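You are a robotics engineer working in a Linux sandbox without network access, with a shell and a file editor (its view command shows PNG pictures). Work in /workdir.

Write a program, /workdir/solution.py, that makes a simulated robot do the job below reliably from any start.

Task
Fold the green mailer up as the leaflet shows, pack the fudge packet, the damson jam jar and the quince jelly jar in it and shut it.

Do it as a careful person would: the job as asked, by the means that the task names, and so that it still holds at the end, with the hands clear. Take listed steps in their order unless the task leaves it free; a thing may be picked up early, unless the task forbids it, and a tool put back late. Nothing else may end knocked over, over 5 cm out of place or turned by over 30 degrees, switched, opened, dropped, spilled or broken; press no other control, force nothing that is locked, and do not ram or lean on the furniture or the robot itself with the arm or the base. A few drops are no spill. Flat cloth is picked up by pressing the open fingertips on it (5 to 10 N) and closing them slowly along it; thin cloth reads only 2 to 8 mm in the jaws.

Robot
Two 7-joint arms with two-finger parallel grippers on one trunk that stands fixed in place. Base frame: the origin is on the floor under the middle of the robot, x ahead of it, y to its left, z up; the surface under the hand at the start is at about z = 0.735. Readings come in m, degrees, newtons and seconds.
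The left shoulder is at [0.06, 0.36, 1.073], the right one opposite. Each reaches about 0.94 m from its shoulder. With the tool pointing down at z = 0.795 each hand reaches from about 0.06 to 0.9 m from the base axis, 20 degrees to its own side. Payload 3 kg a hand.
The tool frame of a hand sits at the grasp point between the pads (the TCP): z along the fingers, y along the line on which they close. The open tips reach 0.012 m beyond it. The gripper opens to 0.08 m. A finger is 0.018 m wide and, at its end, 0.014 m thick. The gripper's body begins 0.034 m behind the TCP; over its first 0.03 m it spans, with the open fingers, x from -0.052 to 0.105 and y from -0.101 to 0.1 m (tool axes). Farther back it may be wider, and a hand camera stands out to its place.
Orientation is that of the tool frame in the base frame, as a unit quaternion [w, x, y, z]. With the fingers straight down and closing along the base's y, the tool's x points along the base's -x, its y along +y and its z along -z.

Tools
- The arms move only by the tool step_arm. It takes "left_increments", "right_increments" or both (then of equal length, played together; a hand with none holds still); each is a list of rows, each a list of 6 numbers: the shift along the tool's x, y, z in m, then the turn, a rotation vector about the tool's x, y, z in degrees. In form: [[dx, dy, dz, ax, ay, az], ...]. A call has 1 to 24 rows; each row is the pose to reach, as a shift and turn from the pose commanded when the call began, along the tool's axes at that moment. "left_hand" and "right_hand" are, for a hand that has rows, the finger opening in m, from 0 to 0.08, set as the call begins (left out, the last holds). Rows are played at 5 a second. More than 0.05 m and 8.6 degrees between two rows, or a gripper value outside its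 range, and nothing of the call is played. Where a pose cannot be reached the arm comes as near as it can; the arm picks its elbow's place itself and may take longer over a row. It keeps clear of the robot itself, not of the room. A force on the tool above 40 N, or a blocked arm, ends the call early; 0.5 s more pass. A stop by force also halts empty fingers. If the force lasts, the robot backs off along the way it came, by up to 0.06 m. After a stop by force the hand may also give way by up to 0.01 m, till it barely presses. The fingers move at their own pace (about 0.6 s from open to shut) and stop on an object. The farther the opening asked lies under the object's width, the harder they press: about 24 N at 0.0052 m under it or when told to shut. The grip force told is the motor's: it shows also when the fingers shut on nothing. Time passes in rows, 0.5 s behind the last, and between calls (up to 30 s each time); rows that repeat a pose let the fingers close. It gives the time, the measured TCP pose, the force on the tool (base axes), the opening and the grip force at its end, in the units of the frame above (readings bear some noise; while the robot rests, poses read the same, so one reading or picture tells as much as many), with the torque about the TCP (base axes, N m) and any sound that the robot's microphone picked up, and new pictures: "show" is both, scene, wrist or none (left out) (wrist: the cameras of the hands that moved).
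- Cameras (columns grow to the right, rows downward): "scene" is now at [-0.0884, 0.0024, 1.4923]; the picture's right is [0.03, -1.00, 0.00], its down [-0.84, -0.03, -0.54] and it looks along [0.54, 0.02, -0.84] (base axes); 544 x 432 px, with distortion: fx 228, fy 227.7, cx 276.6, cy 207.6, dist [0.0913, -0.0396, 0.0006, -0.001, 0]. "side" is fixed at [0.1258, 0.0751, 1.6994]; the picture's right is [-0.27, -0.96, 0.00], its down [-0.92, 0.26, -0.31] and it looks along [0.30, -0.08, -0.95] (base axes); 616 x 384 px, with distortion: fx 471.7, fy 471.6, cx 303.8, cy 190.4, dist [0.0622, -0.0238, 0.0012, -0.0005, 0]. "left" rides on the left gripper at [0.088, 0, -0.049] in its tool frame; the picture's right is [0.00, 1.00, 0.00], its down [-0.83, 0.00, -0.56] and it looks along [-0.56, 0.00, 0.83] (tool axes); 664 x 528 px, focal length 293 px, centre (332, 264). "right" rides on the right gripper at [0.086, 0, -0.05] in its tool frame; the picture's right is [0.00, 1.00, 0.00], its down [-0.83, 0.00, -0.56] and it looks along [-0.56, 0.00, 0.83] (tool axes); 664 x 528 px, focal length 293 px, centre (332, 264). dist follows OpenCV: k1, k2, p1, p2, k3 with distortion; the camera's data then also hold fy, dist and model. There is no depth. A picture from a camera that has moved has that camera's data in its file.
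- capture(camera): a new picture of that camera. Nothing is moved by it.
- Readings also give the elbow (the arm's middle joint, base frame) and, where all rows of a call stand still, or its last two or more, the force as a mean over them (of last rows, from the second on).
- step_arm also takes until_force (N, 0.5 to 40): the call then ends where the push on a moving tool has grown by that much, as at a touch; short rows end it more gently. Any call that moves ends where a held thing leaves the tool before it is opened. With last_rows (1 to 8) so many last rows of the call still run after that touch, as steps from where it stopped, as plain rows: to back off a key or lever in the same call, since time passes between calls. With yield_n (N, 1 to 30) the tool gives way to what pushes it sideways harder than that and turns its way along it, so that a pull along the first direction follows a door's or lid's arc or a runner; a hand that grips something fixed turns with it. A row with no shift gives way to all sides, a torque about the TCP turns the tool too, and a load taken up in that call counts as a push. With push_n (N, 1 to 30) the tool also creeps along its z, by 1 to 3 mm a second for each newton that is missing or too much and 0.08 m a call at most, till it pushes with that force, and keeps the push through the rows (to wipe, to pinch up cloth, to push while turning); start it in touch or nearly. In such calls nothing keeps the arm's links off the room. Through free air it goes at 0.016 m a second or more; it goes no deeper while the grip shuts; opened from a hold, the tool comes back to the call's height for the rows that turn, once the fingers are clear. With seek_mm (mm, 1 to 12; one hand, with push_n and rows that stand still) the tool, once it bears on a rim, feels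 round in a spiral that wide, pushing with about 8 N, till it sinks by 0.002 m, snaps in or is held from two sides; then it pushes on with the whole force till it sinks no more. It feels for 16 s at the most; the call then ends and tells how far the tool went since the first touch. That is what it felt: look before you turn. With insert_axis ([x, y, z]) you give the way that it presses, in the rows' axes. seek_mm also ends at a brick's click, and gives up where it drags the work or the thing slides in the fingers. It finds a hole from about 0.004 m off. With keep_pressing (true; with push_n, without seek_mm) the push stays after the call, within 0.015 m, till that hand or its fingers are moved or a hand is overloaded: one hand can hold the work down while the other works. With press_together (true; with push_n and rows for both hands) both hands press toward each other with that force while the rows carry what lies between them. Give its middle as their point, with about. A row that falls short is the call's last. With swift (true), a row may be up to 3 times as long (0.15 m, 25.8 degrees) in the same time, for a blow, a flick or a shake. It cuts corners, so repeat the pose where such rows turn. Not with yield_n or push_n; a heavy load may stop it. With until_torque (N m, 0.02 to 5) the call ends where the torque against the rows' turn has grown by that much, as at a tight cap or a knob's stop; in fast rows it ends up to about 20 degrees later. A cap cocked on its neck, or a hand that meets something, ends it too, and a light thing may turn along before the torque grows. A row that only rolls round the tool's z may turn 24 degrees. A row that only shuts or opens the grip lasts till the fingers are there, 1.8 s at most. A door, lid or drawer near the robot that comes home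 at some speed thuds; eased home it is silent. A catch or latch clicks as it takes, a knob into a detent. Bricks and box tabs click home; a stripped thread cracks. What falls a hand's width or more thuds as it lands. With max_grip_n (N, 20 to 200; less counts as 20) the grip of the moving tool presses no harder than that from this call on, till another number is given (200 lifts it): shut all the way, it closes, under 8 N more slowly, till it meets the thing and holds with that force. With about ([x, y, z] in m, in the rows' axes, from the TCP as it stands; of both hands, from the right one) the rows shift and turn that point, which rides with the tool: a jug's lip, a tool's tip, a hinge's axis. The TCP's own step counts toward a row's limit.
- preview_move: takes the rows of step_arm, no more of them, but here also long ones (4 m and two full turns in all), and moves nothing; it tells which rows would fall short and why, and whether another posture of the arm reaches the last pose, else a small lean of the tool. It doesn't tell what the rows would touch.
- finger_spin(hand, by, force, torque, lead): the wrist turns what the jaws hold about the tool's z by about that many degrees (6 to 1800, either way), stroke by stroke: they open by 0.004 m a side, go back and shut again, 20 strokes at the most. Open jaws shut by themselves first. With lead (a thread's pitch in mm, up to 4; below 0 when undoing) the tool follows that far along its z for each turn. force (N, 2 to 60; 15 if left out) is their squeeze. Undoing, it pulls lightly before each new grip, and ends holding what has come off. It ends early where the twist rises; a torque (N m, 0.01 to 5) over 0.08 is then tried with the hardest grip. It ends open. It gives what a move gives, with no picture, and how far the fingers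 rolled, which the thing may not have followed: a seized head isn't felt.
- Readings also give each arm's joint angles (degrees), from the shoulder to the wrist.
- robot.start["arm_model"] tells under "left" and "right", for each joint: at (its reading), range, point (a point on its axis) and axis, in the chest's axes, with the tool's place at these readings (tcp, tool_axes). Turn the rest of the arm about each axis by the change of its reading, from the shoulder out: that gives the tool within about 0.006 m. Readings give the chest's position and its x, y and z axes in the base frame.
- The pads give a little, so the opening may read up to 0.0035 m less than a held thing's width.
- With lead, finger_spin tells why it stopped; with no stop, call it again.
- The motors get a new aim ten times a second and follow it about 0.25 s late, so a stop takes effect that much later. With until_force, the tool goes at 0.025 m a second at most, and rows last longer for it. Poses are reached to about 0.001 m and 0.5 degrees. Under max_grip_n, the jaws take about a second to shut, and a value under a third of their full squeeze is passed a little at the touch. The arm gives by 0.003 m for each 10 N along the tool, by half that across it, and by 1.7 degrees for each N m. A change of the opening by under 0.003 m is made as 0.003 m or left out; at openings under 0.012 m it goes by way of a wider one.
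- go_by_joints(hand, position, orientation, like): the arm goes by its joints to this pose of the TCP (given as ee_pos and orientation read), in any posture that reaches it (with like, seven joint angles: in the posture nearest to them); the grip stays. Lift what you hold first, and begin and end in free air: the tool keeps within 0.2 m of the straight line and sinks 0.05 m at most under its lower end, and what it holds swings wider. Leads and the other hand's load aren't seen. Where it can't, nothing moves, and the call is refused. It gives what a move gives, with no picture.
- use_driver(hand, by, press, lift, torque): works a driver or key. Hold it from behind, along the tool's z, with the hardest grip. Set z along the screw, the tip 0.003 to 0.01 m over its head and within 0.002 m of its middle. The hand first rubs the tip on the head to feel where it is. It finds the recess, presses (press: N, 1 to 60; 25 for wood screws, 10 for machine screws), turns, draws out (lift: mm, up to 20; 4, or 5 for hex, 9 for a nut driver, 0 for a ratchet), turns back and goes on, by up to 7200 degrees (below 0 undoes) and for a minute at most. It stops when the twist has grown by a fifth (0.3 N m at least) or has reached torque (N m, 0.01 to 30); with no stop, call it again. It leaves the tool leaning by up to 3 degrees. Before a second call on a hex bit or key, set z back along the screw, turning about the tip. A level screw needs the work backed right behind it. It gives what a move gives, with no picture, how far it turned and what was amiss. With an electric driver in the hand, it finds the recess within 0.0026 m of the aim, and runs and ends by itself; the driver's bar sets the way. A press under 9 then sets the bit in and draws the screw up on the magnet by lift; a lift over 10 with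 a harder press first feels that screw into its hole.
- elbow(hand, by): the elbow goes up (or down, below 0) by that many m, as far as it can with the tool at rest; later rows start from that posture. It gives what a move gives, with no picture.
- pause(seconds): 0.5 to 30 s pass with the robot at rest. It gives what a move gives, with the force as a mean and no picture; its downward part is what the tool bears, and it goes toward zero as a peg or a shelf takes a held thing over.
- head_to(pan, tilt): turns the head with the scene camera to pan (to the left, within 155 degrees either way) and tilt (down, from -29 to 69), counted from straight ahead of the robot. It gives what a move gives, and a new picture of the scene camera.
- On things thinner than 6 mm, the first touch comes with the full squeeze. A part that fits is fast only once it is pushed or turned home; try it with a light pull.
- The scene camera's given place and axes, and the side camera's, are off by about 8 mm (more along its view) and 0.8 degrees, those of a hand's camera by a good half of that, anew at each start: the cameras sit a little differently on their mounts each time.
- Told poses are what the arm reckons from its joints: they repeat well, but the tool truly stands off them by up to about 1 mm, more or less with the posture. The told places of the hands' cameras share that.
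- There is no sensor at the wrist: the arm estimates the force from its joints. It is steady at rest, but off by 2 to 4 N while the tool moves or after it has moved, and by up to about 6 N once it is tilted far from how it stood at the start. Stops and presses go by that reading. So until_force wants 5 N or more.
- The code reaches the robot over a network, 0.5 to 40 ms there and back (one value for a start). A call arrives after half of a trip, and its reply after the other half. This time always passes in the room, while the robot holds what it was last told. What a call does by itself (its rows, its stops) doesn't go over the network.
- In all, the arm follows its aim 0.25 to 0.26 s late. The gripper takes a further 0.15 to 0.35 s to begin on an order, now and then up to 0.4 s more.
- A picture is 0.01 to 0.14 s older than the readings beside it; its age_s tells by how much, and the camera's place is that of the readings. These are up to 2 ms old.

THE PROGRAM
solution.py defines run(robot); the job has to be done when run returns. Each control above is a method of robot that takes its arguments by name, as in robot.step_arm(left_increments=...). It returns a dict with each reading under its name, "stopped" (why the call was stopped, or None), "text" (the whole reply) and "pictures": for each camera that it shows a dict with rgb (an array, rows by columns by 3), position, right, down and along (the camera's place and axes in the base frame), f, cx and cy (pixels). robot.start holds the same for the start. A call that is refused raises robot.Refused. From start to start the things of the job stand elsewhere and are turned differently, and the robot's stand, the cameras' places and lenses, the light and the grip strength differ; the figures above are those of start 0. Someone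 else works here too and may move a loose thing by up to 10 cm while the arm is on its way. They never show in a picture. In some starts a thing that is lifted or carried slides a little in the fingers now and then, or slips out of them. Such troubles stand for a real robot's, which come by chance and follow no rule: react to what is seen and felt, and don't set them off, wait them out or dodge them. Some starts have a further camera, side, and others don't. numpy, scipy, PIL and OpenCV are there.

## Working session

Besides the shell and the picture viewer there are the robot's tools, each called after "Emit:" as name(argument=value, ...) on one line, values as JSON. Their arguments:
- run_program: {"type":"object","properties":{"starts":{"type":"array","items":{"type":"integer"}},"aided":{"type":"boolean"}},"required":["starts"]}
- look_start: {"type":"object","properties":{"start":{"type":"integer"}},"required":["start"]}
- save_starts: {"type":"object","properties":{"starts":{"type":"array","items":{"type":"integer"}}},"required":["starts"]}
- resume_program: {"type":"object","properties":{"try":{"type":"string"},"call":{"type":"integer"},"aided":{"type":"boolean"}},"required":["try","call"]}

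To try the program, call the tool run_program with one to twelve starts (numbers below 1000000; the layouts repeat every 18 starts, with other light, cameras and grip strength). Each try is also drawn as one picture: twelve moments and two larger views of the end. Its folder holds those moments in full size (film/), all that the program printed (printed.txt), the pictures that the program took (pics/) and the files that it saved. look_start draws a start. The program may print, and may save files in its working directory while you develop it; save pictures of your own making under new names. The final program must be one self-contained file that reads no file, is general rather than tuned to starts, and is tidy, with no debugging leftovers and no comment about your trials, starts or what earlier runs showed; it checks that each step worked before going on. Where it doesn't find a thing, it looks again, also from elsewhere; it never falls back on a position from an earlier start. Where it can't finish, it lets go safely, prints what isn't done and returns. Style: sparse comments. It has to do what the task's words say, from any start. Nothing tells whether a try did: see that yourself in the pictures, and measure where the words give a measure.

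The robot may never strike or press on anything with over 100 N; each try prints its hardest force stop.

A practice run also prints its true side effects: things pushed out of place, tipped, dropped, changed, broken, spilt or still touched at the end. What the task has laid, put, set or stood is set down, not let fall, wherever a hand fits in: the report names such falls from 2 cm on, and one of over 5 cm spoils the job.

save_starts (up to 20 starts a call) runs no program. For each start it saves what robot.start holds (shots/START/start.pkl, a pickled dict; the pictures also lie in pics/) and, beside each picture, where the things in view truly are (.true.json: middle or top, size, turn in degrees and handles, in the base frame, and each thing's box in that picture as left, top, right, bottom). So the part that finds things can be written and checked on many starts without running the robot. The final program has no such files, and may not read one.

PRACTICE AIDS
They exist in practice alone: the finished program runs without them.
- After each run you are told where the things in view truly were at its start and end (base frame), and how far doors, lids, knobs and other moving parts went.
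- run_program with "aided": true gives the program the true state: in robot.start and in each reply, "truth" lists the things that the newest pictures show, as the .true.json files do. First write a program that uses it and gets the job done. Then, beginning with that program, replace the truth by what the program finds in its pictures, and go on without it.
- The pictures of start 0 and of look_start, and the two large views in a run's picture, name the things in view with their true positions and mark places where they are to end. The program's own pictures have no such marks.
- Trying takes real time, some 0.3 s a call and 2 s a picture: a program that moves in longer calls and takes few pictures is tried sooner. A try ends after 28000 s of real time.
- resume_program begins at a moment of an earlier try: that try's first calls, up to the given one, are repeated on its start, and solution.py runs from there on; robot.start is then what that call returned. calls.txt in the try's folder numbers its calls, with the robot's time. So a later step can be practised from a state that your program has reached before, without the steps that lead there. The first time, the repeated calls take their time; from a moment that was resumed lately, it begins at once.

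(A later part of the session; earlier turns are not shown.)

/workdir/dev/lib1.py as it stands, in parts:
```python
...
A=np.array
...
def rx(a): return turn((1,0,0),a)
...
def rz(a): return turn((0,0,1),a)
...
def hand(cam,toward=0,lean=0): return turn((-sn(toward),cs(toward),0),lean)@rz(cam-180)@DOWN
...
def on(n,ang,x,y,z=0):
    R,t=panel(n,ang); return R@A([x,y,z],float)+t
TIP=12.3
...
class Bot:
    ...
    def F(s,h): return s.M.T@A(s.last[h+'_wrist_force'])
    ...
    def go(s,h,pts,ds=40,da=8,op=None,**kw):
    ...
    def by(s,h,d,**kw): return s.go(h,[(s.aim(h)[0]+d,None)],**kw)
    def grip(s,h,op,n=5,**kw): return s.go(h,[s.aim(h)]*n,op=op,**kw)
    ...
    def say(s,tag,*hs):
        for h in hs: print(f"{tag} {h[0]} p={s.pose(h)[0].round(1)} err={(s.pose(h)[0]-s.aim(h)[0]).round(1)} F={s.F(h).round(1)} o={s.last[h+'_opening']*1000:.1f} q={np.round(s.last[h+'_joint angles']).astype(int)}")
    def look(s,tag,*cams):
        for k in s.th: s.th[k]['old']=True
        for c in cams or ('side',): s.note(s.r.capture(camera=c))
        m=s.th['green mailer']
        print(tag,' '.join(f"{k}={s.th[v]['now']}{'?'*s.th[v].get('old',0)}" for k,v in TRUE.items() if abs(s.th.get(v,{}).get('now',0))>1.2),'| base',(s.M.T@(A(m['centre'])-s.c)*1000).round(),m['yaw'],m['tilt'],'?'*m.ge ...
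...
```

```bash
cd /workdir/dev; ls; cat lib1.py; cat e10.py; cat mk.sh; ls ../runs | tail -5
```

```text
e1.py
e10.py
e2.py
e3.py
e4.py
e5.py
e6.py
e7.py
e8.py
e9.py
geo.py
kin.py
last.sh
lib0.py
lib1.py
mk.sh
rect.py
t1.py
t2.py
top.py
import numpy as np, cv2
from scipy.spatial.transform import Rotation as Rot
A=np.array
def cs(a): return np.cos(np.radians(a))
def sn(a): return np.sin(np.radians(a))
def turn(ax,a):
    x,y,z=ax; K=A([[0,-z,y],[z,0,-x],[-y,x,0.]]); return np.eye(3)+sn(a)*K+(1-cs(a))*K@K
def rx(a): return turn((1,0,0),a)
def ry(a): return turn((0,1,0),a)
def rz(a): return turn((0,0,1),a)
DOWN=np.diag([-1.,1,-1])
def qmat(q): return Rot.from_quat([q[1],q[2],q[3],q[0]]).as_matrix()
def matq(R):
    q=Rot.from_matrix(R).as_quat(); return [float(q[3]),*map(float,q[:3])]
def hand(cam,toward=0,lean=0): return turn((-sn(toward),cs(toward),0),lean)@rz(cam-180)@DOWN
HINGE={'front':('base',(0,-49),(-1,0)),'back':('base',(0,49),(1,0)),'lid':('back',(0,112),(1,0)),'flap':('lid',(0,206.6),(1,0))}
for n,s in(('L',-1),('R',1)):
    for k,par,x in(('fe','front',87.5),('be','back',87.5),('out','base',90.8),('top','out'+n,153.8),('in','top'+n,160.7),('wing','lid',80)): HINGE[k+n]=(par,(s*x,0),(0,-s))
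def panel(n,ang):
    if n=='base': return np.eye(3),A([0,0,1.5])
    par,h,ax=HINGE[n]; R,t=panel(par,ang); Q=turn((*ax,0),ang.get(n,0)); h=A([*h,0.])
    return R@Q,t+R@(h-Q@h)
def on(n,ang,x,y,z=0):
    R,t=panel(n,ang); return R@A([x,y,z],float)+t
TIP=12.3
def press(R,n,ang,x,y,side=-1,gap=0,mid=0,half=14):
    """TCP pose at which the fingertips (middle at tool y=mid) touch that face of panel n at its point x,y"""
    Q,t=panel(n,ang); N=Q[:,2]*side
    d=9*abs(N@R[:,0])+half*abs(N@R[:,1])
    return Q@A([x,y,0.])+t+N*(1.5+d+gap)-R@A([0,mid,TIP]),R
TRUE={'base':'green mailer','front':'front wall','back':'back wall','lid':'lid','flap':'tuck flap'}
for n,w in(('L','left'),('R','right')):
    for k,v in(('fe','front ear'),('be','back ear'),('out','outer wall'),('top','wall top'),('in','inner wall'),('wing','lid wing')): TRUE[k+n]=w+' '+v
class Short(Exception): pass
class Bot:
    def __init__(s,robot):
        s.r=robot; s.last=robot.start; s.cmd={}; s.th={}; s.c=A([0,0,.735]); s.M=np.eye(3)
        s.note(robot.start)
        for h in('left','right'): s.sync(h)
    def note(s,o):
        if 'left_ee_pos' in o: s.last=o
        for x in o.get('truth') or (): s.th[x['name'].replace('green mailer ','')]=x
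        for k in o:
            if 'sound' in k and o[k]: print('  SOUND',o[k])
        return o
    def wpose(s,h): return A(s.last[h+'_ee_pos']),qmat(s.last[h+'_orientation'])
    def pose(s,h):
        p,R=s.wpose(h); return s.M.T@(p-s.c)*1000,s.M.T@R
    def aim(s,h):
        p,R=s.cmd[h]; return s.M.T@(p-s.c)*1000,s.M.T@R
    def sync(s,h): s.cmd[h]=s.wpose(h)
    def F(s,h): return s.M.T@A(s.last[h+'_wrist_force'])
    def path(s,h,pts,ds,da):
        p,R=s.cmd[h]; out=[]
        for q,Q in pts:
            q=s.c+s.M@A(q,float)/1000; Q=R if Q is None else s.M@Q
            rv=Rot.from_matrix(R.T@Q).as_rotvec()
            n=max(1,int(np.ceil(max(np.linalg.norm(q-p)*1000/ds,np.degrees(np.linalg.norm(rv))/da)-1e-9)))
            for i in range(1,n+1): out.append((p+(q-p)*i/n,R@Rot.from_rotvec(rv*i/n).as_matrix()))
            p,R=q,Q
        return out
    def go(s,h,pts,ds=40,da=8,op=None,**kw):
        P=s.path(h,pts,ds,da)
        for i in range(0,len(P),24):
            a=dict(kw); p,R=s.cmd[h]
            a[h+'_increments']=[[*map(float,R.T@(q-p)),*map(float,Rot.from_matrix(R.T@Q).as_rotvec(degrees=True))] for q,Q in P[i:i+24]]
            if op is not None and i==0: a[h+'_hand']=op/1000
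            o=s.note(s.r.step_arm(**a)); s.cmd[h]=P[i:i+24][-1]
            ex=[l for l in o['text'].split('\n') if not l.startswith(('time','left_','right_','chest','head','left joints','right joints','stops so','truth','stopped in'))]
            if ex: print('  MSG',' | '.join(ex)[:300])
            if 'as far as the arm can' in o['text']: s.sync(h); raise Short()
            if o['stopped']:
                ('as was asked' in o['stopped']) or print('STOP',o['stopped'][:120])
                s.sync(h); break
        return o
    def by(s,h,d,**kw): return s.go(h,[(s.aim(h)[0]+d,None)],**kw)
    def grip(s,h,op,n=5,**kw): return s.go(h,[s.aim(h)]*n,op=op,**kw)
    def jump(s,h,p,R,like):
        s.note(s.r.go_by_joints(hand=h,position=list(map(float,s.c+s.M@A(p,float)/1000)),orientation=matq(s.M@R),like=list(map(float,like)))); s.sync(h)
    def say(s,tag,*hs):
        for h in hs: print(f"{tag} {h[0]} p={s.pose(h)[0].round(1)} err={(s.pose(h)[0]-s.aim(h)[0]).round(1)} F={s.F(h).round(1)} o={s.last[h+'_opening']*1000:.1f} q={np.round(s.last[h+'_joint angles']).astype(int)}")
    def look(s,tag,*cams):
        for k in s.th: s.th[k]['old']=True
        for c in cams or ('side',): s.note(s.r.capture(camera=c))
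        m=s.th['green mailer']
        print(tag,' '.join(f"{k}={s.th[v]['now']}{'?'*s.th[v].get('old',0)}" for k,v in TRUE.items() if abs(s.th.get(v,{}).get('now',0))>1.2),'| base',(s.M.T@(A(m['centre'])-s.c)*1000).round(),m['yaw'],m['tilt'],'?'*m.get('old',0))
    def ang(s): return {k:s.th[v]['now'] for k,v in TRUE.items() if 'now' in s.th.get(v,{})}
    def frame(s):
        m=s.th['green mailer']; s.c=A([*m['centre'][:2],.735]); s.M=rz(m['yaw'])
    def hold(s,h,x,y,R,op,n=15,z=3):
        low=9*abs(R[2,0])+(14+op/2)*abs(R[2,1]); p=A([x,y,z+low])-R@A([0,0,TIP])
        s.go(h,[(p+[0,0,4],R)],op=op)
        s.go(h,[(p-[0,0,6],R)],ds=.5,until_force=5)
        s.grip(h,None,8,push_n=n,keep_pressing=True)
    def off(s,h,up=30):
        s.sync(h); s.by(h,[0,0,up]); s.sync(h)
def run(robot):
    b=Bot(robot); b.c=A([.507,-.044,.735]); b.M=rz(86.5)
    def wall(a,x=65,lean=20,h=45,up=0):
        R=rx(90-a)@hand(0,0,lean); return on('front',{'front':a},x,-49-h)+[0,0,up],R
    R=hand(90)
    b.go('right',[([-68,0,87],R)],ds=8,op=52); b.look('open','right')
    for op,z in((52,50),(40,37),(28,27),(17,23),(11,23),(0,23)):
        b.go('right',[([min(-93.5+op/2,0) if op>11 else -87.3,0,z+TIP],R)]*3,ds=5,op=op); b.say('p','right'); b.look('  ','right')
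    b.grip('right',30); b.look('let go','right')
    b.grip('right',0)
    for a in(76,82,88,92):
        b.go('left',[wall(a,up=-2)],ds=2,da=2); b.say('w','left'); b.look('  ','right')
    b.grip('right',30); b.look('let go','right'); b.grip('left',50); b.look('let go','right')
    b.by('left',[0,0,80]); b.by('right',[0,0,80]); b.go('right',[([-40,-80,160],hand(90,270,20))]); b.look('end','right','left')
#!/bin/bash
cd /workdir/dev; cat "$@" > ../solution.py
022_start13
023_start13
024_start13
025_start13
026_start13
```

View /workdir/runs/026_start13/film.png

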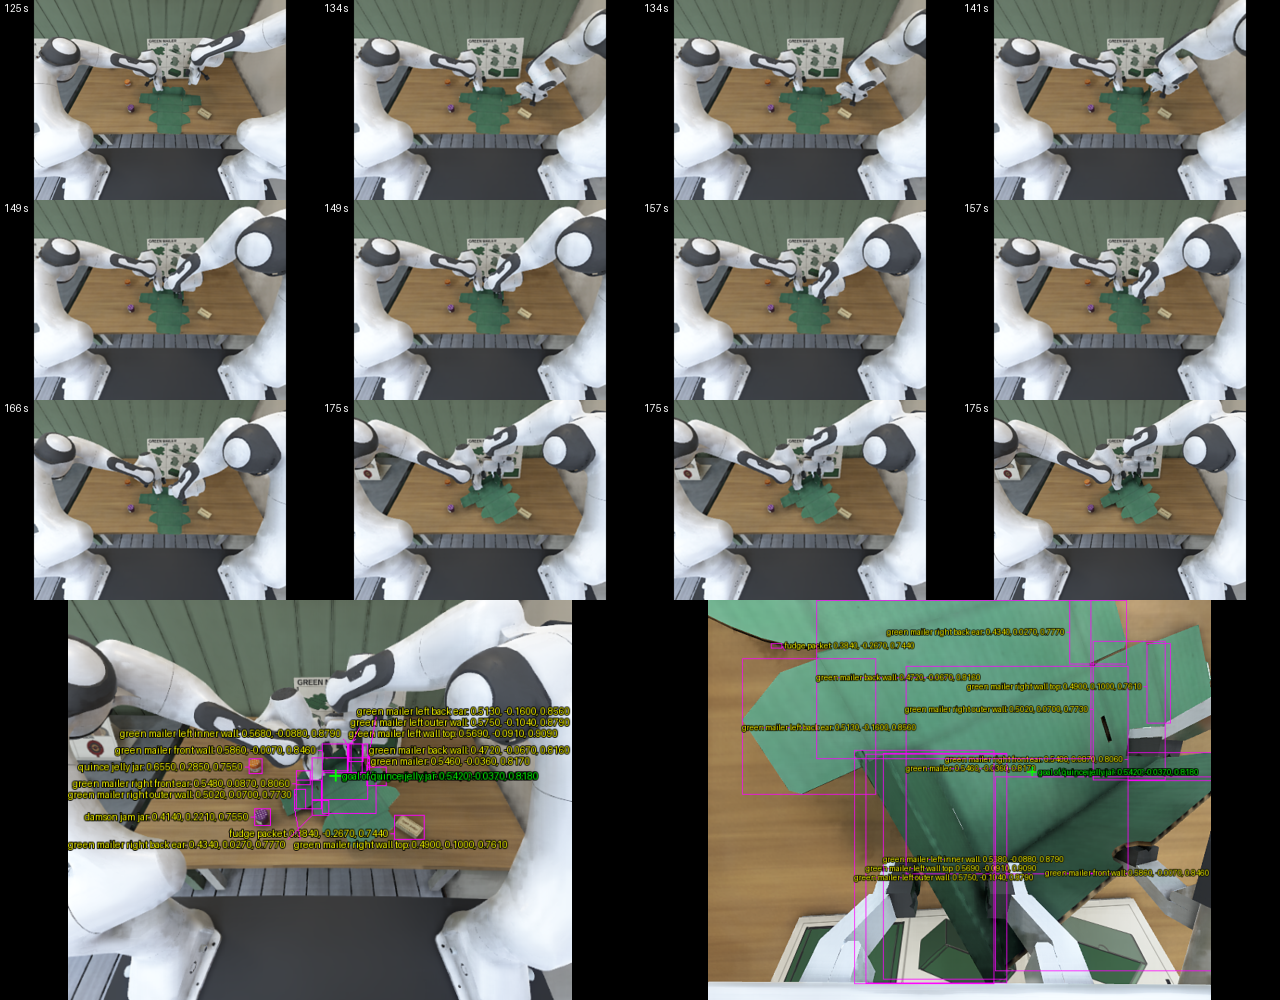

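```bash
cd /workdir/runs/026_start13; cat printed.txt; ls pics | grep png; tail -30 calls.txt | cut -c1-200
```

```text
open front=70.0 feL=89.0 beL=1.4 outL=88.9 topL=65.6 inL=19.9 | base [0. 0. 1.] 86.0 0 
p r p=[-67.6   0.4  62. ] err=[-0.1  0.4 -0.3] F=[-1.7 -0.   1.5] o=51.8 q=[ 34  23  -4 135   4  22  29]
   front=70.0 feL=88.9 beL=1.4 outL=88.4 topL=85.8 inL=27.1 | base [0. 0. 1.] 86.0 0 
p r p=[-73.7   0.7  49.3] err=[-0.2  0.7  0. ] F=[-0.6 -0.3  1.8] o=39.9 q=[ 33  25  -4 135   5  20  28]
   front=69.8 feL=90.8 beL=1.4 outL=89.0 topL=84.6 inL=51.0 | base [0. 0. 1.] 86.0 0 
p r p=[-79.4   0.3  38.7] err=[ 0.1  0.3 -0.6] F=[ 0.3 -1.   1.1] o=28.1 q=[ 32  26  -3 135   6  18  27]
   front=69.8 feL=88.8 beL=1.4 outL=88.5 topL=84.5 inL=71.8 | base [0. 0. 1.] 86.0 0 
STOP stopped in row 4 (right hand): the held thing left the tool; the commanded pose is now the measured one
p r p=[-86.6  -0.3  37.1] err=[0. 0. 0.] F=[ 0.5 -1.2  0.2] o=17.5 q=[ 32  26  -4 136   5  18  28]
   front=70.2 feL=89.1 beL=1.4 outL=89.2 topL=70.9 inL=100.9 | base [-1. -1.  2.] 87.0 0 
p r p=[-87.5  -0.2  35.4] err=[-0.2 -0.2  0.1] F=[-0.2 -0.6  0.1] o=9.8 q=[ 32  27  -4 136   5  18  27]
   front=70.6 feL=89.3 beL=1.4 outL=89.7 topL=71.6 inL=108.1 | base [ 0. -1.  2.] 87.0 0 
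p r p=[-87.4  -0.3  35.4] err=[-0.1 -0.3  0.1] F=[-1.  -0.6  0.3] o=9.2 q=[ 32  27  -4 136   5  18  27]
   front=70.6 feL=89.5 beL=1.4 outL=90.0 topL=72.2 inL=108.0 | base [ 0. -1.  2.] 87.0 0 
let go front=70.7 feL=89.3 beL=1.4 outL=89.6 topL=71.9 inL=107.1 | base [ 0. -1.  2.] 87.0 0 
w l p=[ 65.1 -61.9  45. ] err=[ 0.1 -2.1  1.8] F=[-1.  -4.7  3.4] o=3.2 q=[-24  65  56 105 -38  45 -44]
   front=71.6 feL=89.4 beL=1.4 outL=89.8 topL=72.2 inL=108.0 | base [1. 0. 2.] 87.0 0 
w l p=[ 66.4 -58.2  46.5] err=[ 1.4 -2.9  2.4] F=[ 1.5 -7.4  4.8] o=4.6 q=[-24  62  55 110 -42  38 -41]
   front=72.4 feL=89.3 beL=1.4 outL=89.6 topL=72.4 inL=107.8 | base [1. 2. 2.] 88.0 1 
w l p=[ 67.2 -54.5  47.5] err=[ 2.2 -3.9  3. ] F=[  2.8 -10.1   4.5] o=6.8 q=[-23  58  52 114 -47  30 -37]
   front=72.7 back=1.6 feL=89.3 beL=1.4 outL=89.6 topL=72.3 inL=107.9 | base [1. 4. 3.] 89.0 2 
w l p=[ 67.9 -51.9  47.5] err=[ 2.9 -4.4  3. ] F=[  4.1 -11.9   5.6] o=8.5 q=[-22  56  50 116 -51  25 -34]
   front=72.8 back=1.7 feL=89.3 beL=1.4 outL=89.6 topL=72.0 inL=108.2 | base [1. 5. 3.] 90.0 2 
let go front=91.4 feL=89.4 beL=1.4 outL=89.0 topL=65.7 inL=100.1 | base [-0.  1.  2.] 87.0 0 
let go front=87.5 feL=89.2 beL=1.3 outL=88.1 topL=65.8 inL=90.3 | base [-9. -1.  2.] 86.0 0 
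end front=91.4 feL=89.3 beL=1.3 outL=88.5 topL=63.4 inL=96.4 wingL=1.3? topR=1.3 | base [ 10. -38.  82.] 113.0 21 
138_right.png
140_right.png
142_right.png
144_right.png
146_right.png
149_right.png
151_right.png
153_right.png
155_right.png
158_right.png
161_right.png
163_right.png
165_right.png
167_right.png
169_right.png
174_right.png
175_left.png
114 153.4 s step_arm
115 153.4 s capture
116 155.4 s step_arm
117 155.4 s capture
118 157.1 s step_arm
119 157.1 s capture
120 158.2 s step_arm
121 158.2 s capture
122 159.5 s step_arm
123 159.5 s capture
124 161.4 s step_arm
125 161.4 s capture
126 163.3 s step_arm
127 164.7 s step_arm
128 164.7 s capture
129 165.8 s step_arm
130 165.8 s capture
131 166.9 s step_arm
132 166.9 s capture
133 167.8 s step_arm
134 167.8 s capture
135 169.7 s step_arm
136 169.7 s capture
137 172.3 s step_arm
138 172.3 s capture
139 173.2 s step_arm
140 174.2 s step_arm
141 175.3 s step_arm
142 175.3 s capture
143 175.3 s capture
```

```bash
cd /workdir/runs/026_start13/pics; python3 -c "
import cv2,numpy as np
ims=[cv2.imread(f'{n}_right.png')[130:528,100:564] for n in (146,149,153,155,167,169)]
cv2.imwrite('/tmp/m.png',np.vstack([np.hstack(ims[:3]),np.hstack(ims[3:])]))"
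```

```text
(no output)
```

View /tmp/m.png

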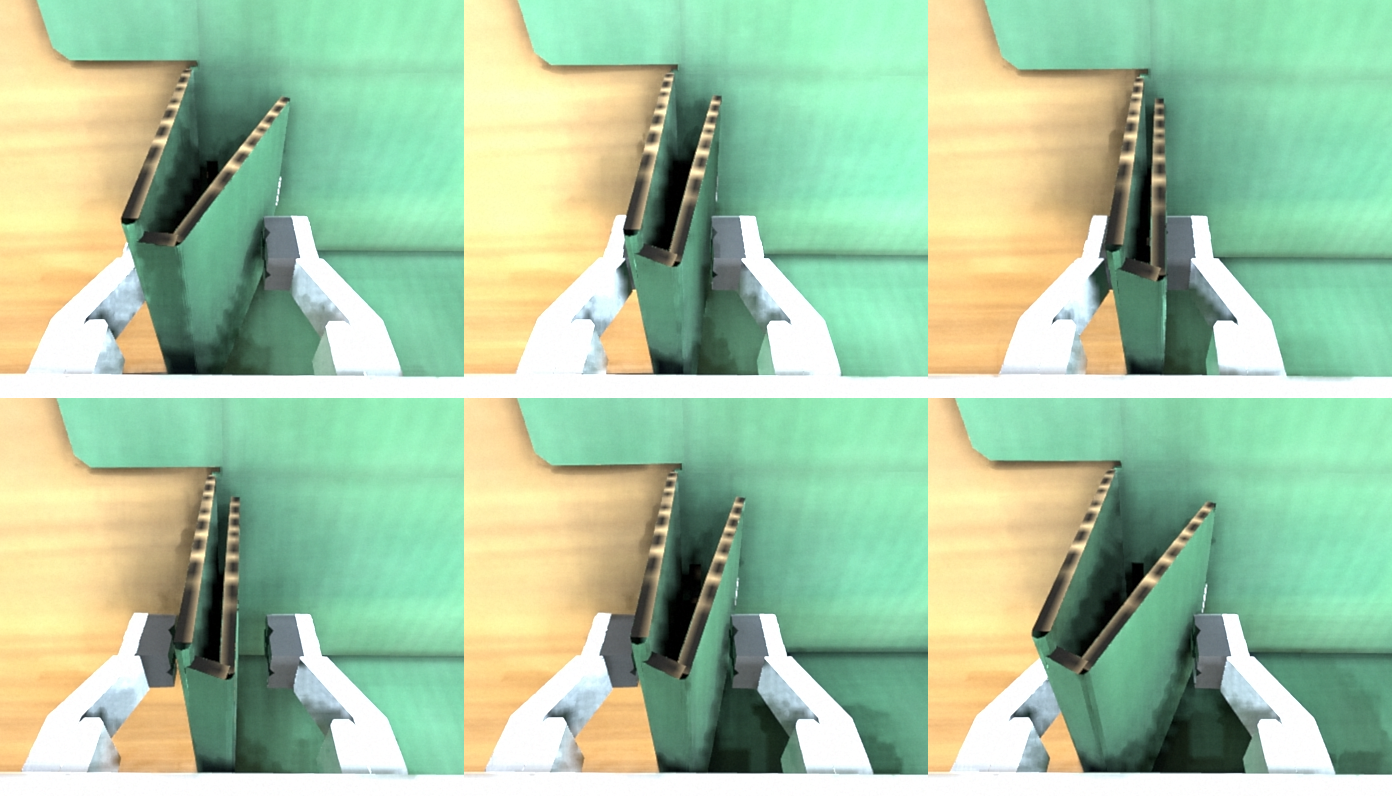

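View /workdir/start0/pics/000_scene.png

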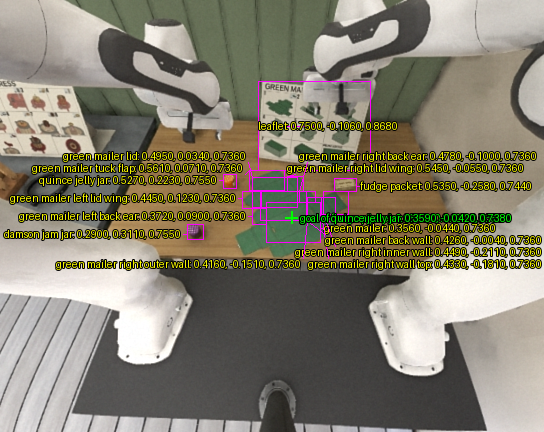

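```bash
cd /workdir/dev; cat > e11.py <<'E'
def run(robot):
    b=Bot(robot); b.c=A([.507,-.044,.735]); b.M=rz(86.5)
    def wall(a,x=65,lean=20,h=45,up=0):
        R=rx(90-a)@hand(0,0,lean); return on('front',{'front':a},x,-49-h)+[0,0,up],R
    R=hand(90)
    b.go('right',[([-68,0,87],R)],ds=8,op=52)
    b.go('left',[wall(92,up=-2)],ds=3,da=3); b.say('w','left'); b.look('open','right')
    for op,z in((52,50),(40,37),(28,27),(17,23),(12,23)):
        o=b.go('right',[([min(-93.5+op/2,0) if op>12 else -87.3,0,z+TIP],R)]*3,ds=5,op=op)
    b.say('p','right'); b.look('  ','right')
    print(list(o.keys()))
    for z in(21,19,17.5,16,14.5,13):
        o=b.go('right',[([-87.3,0,z+TIP],R)],ds=.5); b.say('p','right'); b.look('  ','right')
        if b.F('right')[2]>22: break
    b.grip('right',0); b.say('p','right'); b.look('  ','right')
    b.by('right',[0,0,8]);b.grip('right',60); b.look('let go','right'); b.grip('left',50); b.look('let go','right')
E
./mk.sh lib1.py e11.py
```

```text
(no output)
```

Emit:
resume_program(try="025_start13", call=109, aided=true)

```text
start 13: the program ran to its end; ended at 173 s after 28 calls; force stops 2, the hardest at 47 N; side effects: treat box left inner is still touched; picture: runs/027_start13/film.png
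truly, at the start (base frame, m): green mailer middle [0.506, -0.042, 0.736], turned 88.0 degrees; fudge packet middle [0.384, -0.267, 0.744], turned -131.0 degrees; green mailer inside top [0.502, -0.042, 0.738], turned 88.0 degrees; damson jam jar middle [0.414, 0.221, 0.755], turned -154.0 degrees; quince jelly jar middle [0.655, 0.285, 0.755], turned -75.0 degrees; green mailer left wall top middle [0.5, -0.2, 0.736], turned to -0.0 degrees (shut 90.0, open 0.0); green mailer left outer wall middle [0.501, -0.165, 0.736], turned to -0.0 degrees (shut 90.0, open 0.0); green mailer left inner wall middle [0.499, -0.234, 0.736], turned to -0.0 degrees (shut 90.0, open 0.0); green mailer left front ear middle [0.581, -0.154, 0.736], turned to -0.0 degrees (shut 90.0, open 0.0); green mailer right inner wall middle [0.513, 0.149, 0.736], turned to -0.0 degrees (shut 90.0, open 0.0); green mailer left back ear middle [0.423, -0.148, 0.736], turned to 0.0 degrees (shut 90.0, open 0.0); green mailer right wall top middle [0.512, 0.115, 0.736], turned to -0.0 degrees (shut 90.0, open 0.0); green mailer front wall middle [0.586, -0.045, 0.736], turned to 0.0 degrees (shut 90.0, open 0.0); green mailer right outer wall middle [0.51, 0.08, 0.736], turned to -0.0 degrees (shut 90.0, open 0.0); green mailer back wall middle [0.425, -0.04, 0.736], turned to -0.0 degrees (shut 90.0, open 0.0); green mailer left lid wing middle [0.343, -0.139, 0.736], turned to 0.0 degrees (shut 90.0, open 0.0)
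truly, at the end (base frame, m): green mailer middle [0.508, -0.044, 0.737], turned 87.0 degrees; fudge packet middle [0.384, -0.267, 0.744], turned -131.0 degrees; green mailer inside top [0.504, -0.044, 0.738], turned 87.0 degrees; damson jam jar middle [0.414, 0.221, 0.755], turned -154.0 degrees; quince jelly jar middle [0.655, 0.285, 0.755], turned -75.0 degrees; green mailer left outer wall middle [0.503, -0.137, 0.768], turned to 87.0 degrees (shut 90.0, open 0.0); green mailer left inner wall middle [0.504, -0.115, 0.779], turned to 90.6 degrees (shut 90.0, open 0.0); green mailer left wall top middle [0.503, -0.135, 0.802], turned to 55.9 degrees (shut 90.0, open 0.0); green mailer left front ear middle [0.53, -0.133, 0.766], turned to 89.2 degrees (shut 90.0, open 0.0); green mailer right front ear middle [0.563, 0.062, 0.766], turned to -0.9 degrees (shut 90.0, open 0.0); green mailer front wall middle [0.557, -0.047, 0.768], turned to 90.4 degrees (shut 90.0, open 0.0); green mailer right outer wall middle [0.515, 0.078, 0.737], turned to 0.7 degrees (shut 90.0, open 0.0); green mailer left back ear middle [0.423, -0.148, 0.737], turned to 1.4 degrees (shut 90.0, open 0.0); green mailer right wall top middle [0.517, 0.113, 0.737], turned to 0.1 degrees (shut 90.0, open 0.0); green mailer back wall middle [0.427, -0.039, 0.737], turned to -0.0 degrees (shut 90.0, open 0.0); green mailer right back ear middle [0.436, 0.069, 0.737], turned to 1.1 degrees (shut 90.0, open 0.0)
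truly, parts that move: green mailer left wall top turns from 90 (shut) to 0 (open) degrees: -0 at the start, -0 to 74.4 on the way, 55.9 at the end; green mailer left outer wall turns from 90 (shut) to 0 (open) degrees: -0 at the start, -0 to 90 on the way, 87 at the end; green mailer left inner wall turns from 90 (shut) to 0 (open) degrees: -0 at the start, -0 to 111.6 on the way, 90.6 at the end; green mailer left front ear turns from 90 (shut) to 0 (open) degrees: -0 at the start, -0 to 89.5 on the way, 89.2 at the end; green mailer right inner wall turns from 90 (shut) to 0 (open) degrees: -0 at the start, -0 to -0 on the way, -0 at the end; green mailer left back ear turns from 90 (shut) to 0 (open) degrees: 0 at the start, 0 to 1.4 on the way, 1.4 at the end; green mailer right wall top turns from 90 (shut) to 0 (open) degrees: -0 at the start, -0 to 0.1 on the way, 0.1 at the end; green mailer front wall turns from 90 (shut) to 0 (open) degrees: 0 at the start, 0 to 92.6 on the way, 90.4 at the end
[0. 0. 1.] 86.0 0 
STOP stopped in row 3 (right hand): the force on the tool passed its limit at 47 N (the readings are from after the stop); th
p r p=[-86.    0.2  35.3] err=[1.3 0.2 0. ] F=[ 0.7 -1.5 -0.1] o=12.6 q=[ 32  27  -4 136   5  17  27]
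   front=91.3 feL=89.4 beL=1.4 outL=89.8 topL=70.0 inL=107.1 | base [ 1. -1.  2.] 87.0 0 
['stopped', 'text', 'time', 'left_ee_pos', 'left_orientation', 'left_wrist_force', 'left_mean force', 'left_moment', 'left_opening', 'left_grip_force', 'left_joint angles', 'left_elbow', 'right_ee_pos', 'right_orientation', 'right_wrist_force', 'right_mean force', 'right_moment', 'right_opening', 'right_grip_force', 'right_joint angles', 'right_elbow', "right joints allow a turn about the tool's z of", 'chest position', 'chest axes', 'head pan, tilt', 'stops so far', 'truth', 'pictures']
p r p=[-86.3  -0.2  34.1] err=[ 1.  -0.2  0.8] F=[ 1.1 -1.   2. ] o=12.6 q=[ 32  27  -4 136   5  17  27]
   front=91.3 feL=89.4 beL=1.4 outL=89.8 topL=69.9 inL=107.8 | base [ 1. -1.  1.] 87.0 0 
p r p=[-86.1  -0.4  34. ] err=[ 1.2 -0.4  2.7] F=[-0.4  0.2  5.5] o=12.6 q=[ 32  27  -4 136   5  17  27]
   front=91.3 feL=89.4 beL=1.4 outL=89.8 topL=69.9 inL=107.8 | base [ 1. -1.  1.] 87.0 0 
p r p=[-86.   -0.5  33.9] err=[ 1.3 -0.5  4.1] F=[-1.4 -0.4 10.1] o=12.6 q=[ 32  27  -3 136   5  17  27]
   front=91.3 feL=89.4 beL=1.4 outL=89.8 topL=70.1 inL=107.5 | base [ 1. -1.  1.] 87.0 0 
p r p=[-86.   -0.5  33.9] err=[ 1.3 -0.5  5.6] F=[-1.8  0.6 12.3] o=12.6 q=[ 32  27  -3 136   6  17  27]
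   front=91.3 feL=89.4 beL=1.4 outL=89.8 topL=70.4 inL=107.1 | base [ 1. -1.  1.] 87.0 0 
p r p=[-86.   -0.5  33.9] err=[ 1.3 -0.5  7.1] F=[-0.7  2.1 17.1] o=12.6 q=[ 32  27  -3 136   6  17  27]
   front=91.3 feL=89.4 beL=1.4 outL=89.8 topL=70.4 inL=107.1 | base [ 1. -1.  1.] 87.0 0 
p r p=[-85.9  -0.4  33.8] err=[ 1.4 -0.4  8.5] F=[-3.6  3.1 20.1] o=12.5 q=[ 32  27  -3 136   6  16  27]
   front=91.3 feL=89.4 beL=1.4 outL=89.8 topL=70.4 inL=107.1 | base [ 1. -1.  1.] 87.0 0 
STOP stopped in row 1 (right hand): the force on the tool passed its limit at 40 N (the readings are from after the stop); th
p r p=[-86.2  -0.3  34.1] err=[0. 0. 0.] F=[-0.1  0.2  1.2] o=9.1 q=[ 32  27  -3 136   5  16  27]
   front=91.3 feL=89.5 beL=1.4 outL=90.0 topL=69.4 inL=110.7 | base [ 1. -1.  2.] 87.0 0 
let go front=91.4 feL=89.3 beL=1.4 outL=87.2 topL=57.0 inL=91.1 | base [ 1. -1.  2.] 87.0 0 
let go front=90.4 feL=89.2 beL=1.4 outL=87.0 topL=55.9 inL=90.6 | base [ 0. -1.  2.] 87.0 0
```

```bash
cd /workdir/dev; cat > e11.py <<'E'
def run(robot):
    b=Bot(robot); b.c=A([.507,-.044,.735]); b.M=rz(86.5)
    def wall(a,x=65,lean=20,h=45,up=0):
        R=rx(90-a)@hand(0,0,lean); return on('front',{'front':a},x,-49-h)+[0,0,up],R
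    R=hand(90)
    b.go('right',[([-68,0,87],R)],ds=8,op=52)
    b.go('left',[wall(92,up=-2)],ds=3,da=3)
    for op,z in((52,50),(40,37),(28,28),(18,26),(10,26)):
        o=b.go('right',[([min(-92.5+op/2,0) if op>12 else -86.5,0,z+TIP],R)]*4,ds=5,op=op)
    b.say('p','right'); b.look('  ','right')
    for z in(21,18,15,12,9):
        o=b.go('right',[([-86.5,0,z+TIP],R)],ds=.5); b.say('p','right'); b.look('  ','right')
        if b.F('right')[2]>25: break
    b.go('right',[([-86.5,0,26+TIP],R)],ds=3);b.grip('right',60); b.look('let go','right')
E
./mk.sh lib1.py e11.py
```

```text
(no output)
```

Emit:
resume_program(try="025_start13", call=109, aided=true)

```text
start 13: the program ran to its end; ended at 200 s after 26 calls; force stops 11, the hardest at 55 N; side effects: treat box front is still touched; treat box left inner is still touched; picture: runs/028_start13/film.png
truly, at the start (base frame, m): green mailer middle [0.506, -0.042, 0.736], turned 88.0 degrees; fudge packet middle [0.384, -0.267, 0.744], turned -131.0 degrees; green mailer inside top [0.502, -0.042, 0.738], turned 88.0 degrees; damson jam jar middle [0.414, 0.221, 0.755], turned -154.0 degrees; quince jelly jar middle [0.655, 0.285, 0.755], turned -75.0 degrees; green mailer left wall top middle [0.5, -0.2, 0.736], turned to -0.0 degrees (shut 90.0, open 0.0); green mailer left outer wall middle [0.501, -0.165, 0.736], turned to -0.0 degrees (shut 90.0, open 0.0); green mailer left inner wall middle [0.499, -0.234, 0.736], turned to -0.0 degrees (shut 90.0, open 0.0); green mailer left front ear middle [0.581, -0.154, 0.736], turned to -0.0 degrees (shut 90.0, open 0.0); green mailer right inner wall middle [0.513, 0.149, 0.736], turned to -0.0 degrees (shut 90.0, open 0.0);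 green mailer left back ear middle [0.423, -0.148, 0.736], turned to 0.0 degrees (shut 90.0, open 0.0); green mailer right wall top middle [0.512, 0.115, 0.736], turned to -0.0 degrees (shut 90.0, open 0.0); green mailer front wall middle [0.586, -0.045, 0.736], turned to 0.0 degrees (shut 90.0, open 0.0); green mailer right outer wall middle [0.51, 0.08, 0.736], turned to -0.0 degrees (shut 90.0, open 0.0); green mailer back wall middle [0.425, -0.04, 0.736], turned to -0.0 degrees (shut 90.0, open 0.0); green mailer left lid wing middle [0.343, -0.139, 0.736], turned to 0.0 degrees (shut 90.0, open 0.0)
truly, at the end (base frame, m): green mailer middle [0.512, -0.039, 0.737], turned 87.0 degrees; fudge packet middle [0.384, -0.267, 0.744], turned -131.0 degrees; green mailer inside top [0.508, -0.039, 0.738], turned 87.0 degrees; damson jam jar middle [0.414, 0.221, 0.755], turned -154.0 degrees; quince jelly jar middle [0.655, 0.285, 0.755], turned -75.0 degrees; green mailer left wall top middle [0.508, -0.128, 0.801], turned to 61.0 degrees (shut 90.0, open 0.0); green mailer left inner wall middle [0.51, -0.095, 0.799], turned to 38.6 degrees (shut 90.0, open 0.0); green mailer left outer wall middle [0.508, -0.131, 0.768], turned to 88.4 degrees (shut 90.0, open 0.0); green mailer right front ear middle [0.566, 0.068, 0.767], turned to -0.9 degrees (shut 90.0, open 0.0); green mailer left front ear middle [0.535, -0.128, 0.766], turned to 89.3 degrees (shut 90.0, open 0.0); green mailer front wall middle [0.56, -0.041, 0.768], turned to 91.4 degrees (shut 90.0, open 0.0); green mailer right outer wall middle [0.518, 0.083, 0.737], turned to 0.2 degrees (shut 90.0, open 0.0); green mailer left back ear middle [0.429, -0.144, 0.737], turned to 1.4 degrees (shut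 90.0, open 0.0); green mailer right wall top middle [0.519, 0.118, 0.737], turned to -0.0 degrees (shut 90.0, open 0.0); green mailer right back ear middle [0.438, 0.073, 0.737], turned to 0.2 degrees (shut 90.0, open 0.0); green mailer back wall middle [0.432, -0.035, 0.736], turned to 0.0 degrees (shut 90.0, open 0.0)
truly, parts that move: green mailer left wall top turns from 90 (shut) to 0 (open) degrees: -0 at the start, -0 to 74.2 on the way, 61 at the end; green mailer left outer wall turns from 90 (shut) to 0 (open) degrees: -0 at the start, -0 to 90 on the way, 88.4 at the end; green mailer left inner wall turns from 90 (shut) to 0 (open) degrees: -0 at the start, -0 to 54 on the way, 38.6 at the end; green mailer left front ear turns from 90 (shut) to 0 (open) degrees: -0 at the start, -0 to 89.5 on the way, 89.3 at the end; green mailer right inner wall turns from 90 (shut) to 0 (open) degrees: -0 at the start, -0 to -0 on the way, -0 at the end; green mailer left back ear turns from 90 (shut) to 0 (open) degrees: 0 at the start, 0 to 1.4 on the way, 1.4 at the end; green mailer right wall top turns from 90 (shut) to 0 (open) degrees: -0 at the start, -0 to -0 on the way, -0 at the end; green mailer front wall turns from 90 (shut) to 0 (open) degrees: 0 at the start, 0 to 92.6 on the way, 91.4 at the end
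fter the stop); th
STOP stopped in row 5 (right hand): the force on the tool passed its limit at 44 N (the readings are from after the stop); th
STOP stopped in row 5 (right hand): the force on the tool passed its limit at 47 N (the readings are from after the stop); th
STOP stopped in row 5 (right hand): the force on the tool passed its limit at 50 N (the readings are from after the stop); th
STOP stopped in row 5 (right hand): the force on the tool passed its limit at 48 N (the readings are from after the stop); th
p r p=[-79.   -6.8  76.7] err=[0. 0. 0.] F=[-2.6 -1.5  6.7] o=12.3 q=[ 33  21  -5 136   4  22  29]
   front=91.3 feL=89.5 beL=1.4 outL=90.0 topL=68.8 inL=54.0 | base [ 5. -4.  2.] 87.0 0 
STOP stopped in row 9 (right hand): the force on the tool passed its limit at 41 N (the readings are from after the stop); th
p r p=[-79.7  -6.6  76.5] err=[0. 0. 0.] F=[-2.2 -0.7  6.6] o=11.9 q=[ 33  21  -5 136   4  22  29]
   front=91.3 feL=89.5 beL=1.4 outL=89.7 topL=70.2 inL=53.6 | base [ 5. -3.  2.] 87.0 0 
STOP stopped in row 7 (right hand): the force on the tool passed its limit at 41 N (the readings are from after the stop); th
p r p=[-79.8  -7.8  76.5] err=[0. 0. 0.] F=[-2.5  1.   7.9] o=11.7 q=[ 32  21  -4 136   4  22  28]
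   front=91.3 feL=89.4 beL=1.4 outL=89.6 topL=71.3 inL=52.4 | base [ 5. -4.  2.] 87.0 0 
STOP stopped in row 9 (right hand): the force on the tool passed its limit at 42 N (the readings are from after the stop); th
p r p=[-80.3  -7.7  76.7] err=[0. 0. 0.] F=[-2.9  1.   5.6] o=11.6 q=[ 32  21  -4 136   4  21  28]
   front=91.3 feL=89.4 beL=1.4 outL=89.4 topL=72.2 inL=50.5 | base [ 5. -4.  2.] 87.0 0 
STOP stopped in row 7 (right hand): the force on the tool passed its limit at 41 N (the readings are from after the stop); th
p r p=[-79.8  -8.9  76.9] err=[0. 0. 0.] F=[-1.7  0.7  6.3] o=14.4 q=[ 32  21  -4 136   4  22  28]
   front=91.3 feL=89.4 beL=1.4 outL=88.6 topL=72.3 inL=44.5 | base [ 5. -5.  2.] 88.0 0 
STOP stopped in row 9 (right hand): the force on the tool passed its limit at 42 N (the readings are from after the stop); th
p r p=[-80.1  -9.8  76.9] err=[0. 0. 0.] F=[-2.6  2.2  6.5] o=12.2 q=[ 32  21  -4 136   4  22  28]
   front=91.3 feL=89.4 beL=1.4 outL=89.1 topL=73.7 inL=45.5 | base [ 5. -5.  2.] 88.0 0 
STOP stopped in row 7 (right hand): the force on the tool passed its limit at 43 N (the readings are from after the stop); th
let go front=91.4 feL=89.3 beL=1.4 outL=88.4 topL=61.0 inL=38.6 | base [ 5. -5.  2.] 87.0 0
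```

```bash
cd /workdir/dev; sed -i "s/('as was asked' in o\['stopped'\]) or print('STOP',o\['stopped'\]\[:120\])/('as was asked' in o['stopped']) or print('STOP',o['stopped'][:90])\n                if 'passed its limit' in o['stopped'] and not getattr(s,'brave',0): s.sync(h); s.say('x',h); s.look('x',h); raise Short()/" lib1.py
cat > e11.py <<'E'
def run(robot):
    b=Bot(robot); b.c=A([.507,-.044,.735]); b.M=rz(86.5)
    def wall(a,x=65,lean=20,h=45,up=0):
        R=rx(90-a)@hand(0,0,lean); return on('front',{'front':a},x,-49-h)+[0,0,up],R
    R=hand(90)
    b.go('right',[([-68,0,87],R)],ds=8,op=60)
    b.go('left',[wall(92,up=-2)],ds=3,da=3)
    for op,z in((60,50),(44,37),(28,28),(18,26),(10,26)):
        o=b.go('right',[([{60:-97,44:-95}.get(op,-92.5)+op/2 if op>12 else -86.5,0,z+TIP],R)]*4,ds=5,op=op)
    b.say('p','right'); b.look('  ','right')
    for z in(21,18,15,12,9):
        o=b.go('right',[([-86.5,0,z+TIP],R)],ds=.5); b.say('p','right'); b.look('  ','right')
        if b.F('right')[2]>25: break
    b.go('right',[([-86.5,0,26+TIP],R)],ds=3);b.grip('right',60); b.look('let go','right')
E
./mk.sh lib1.py e11.py
```

```text
(no output)
```

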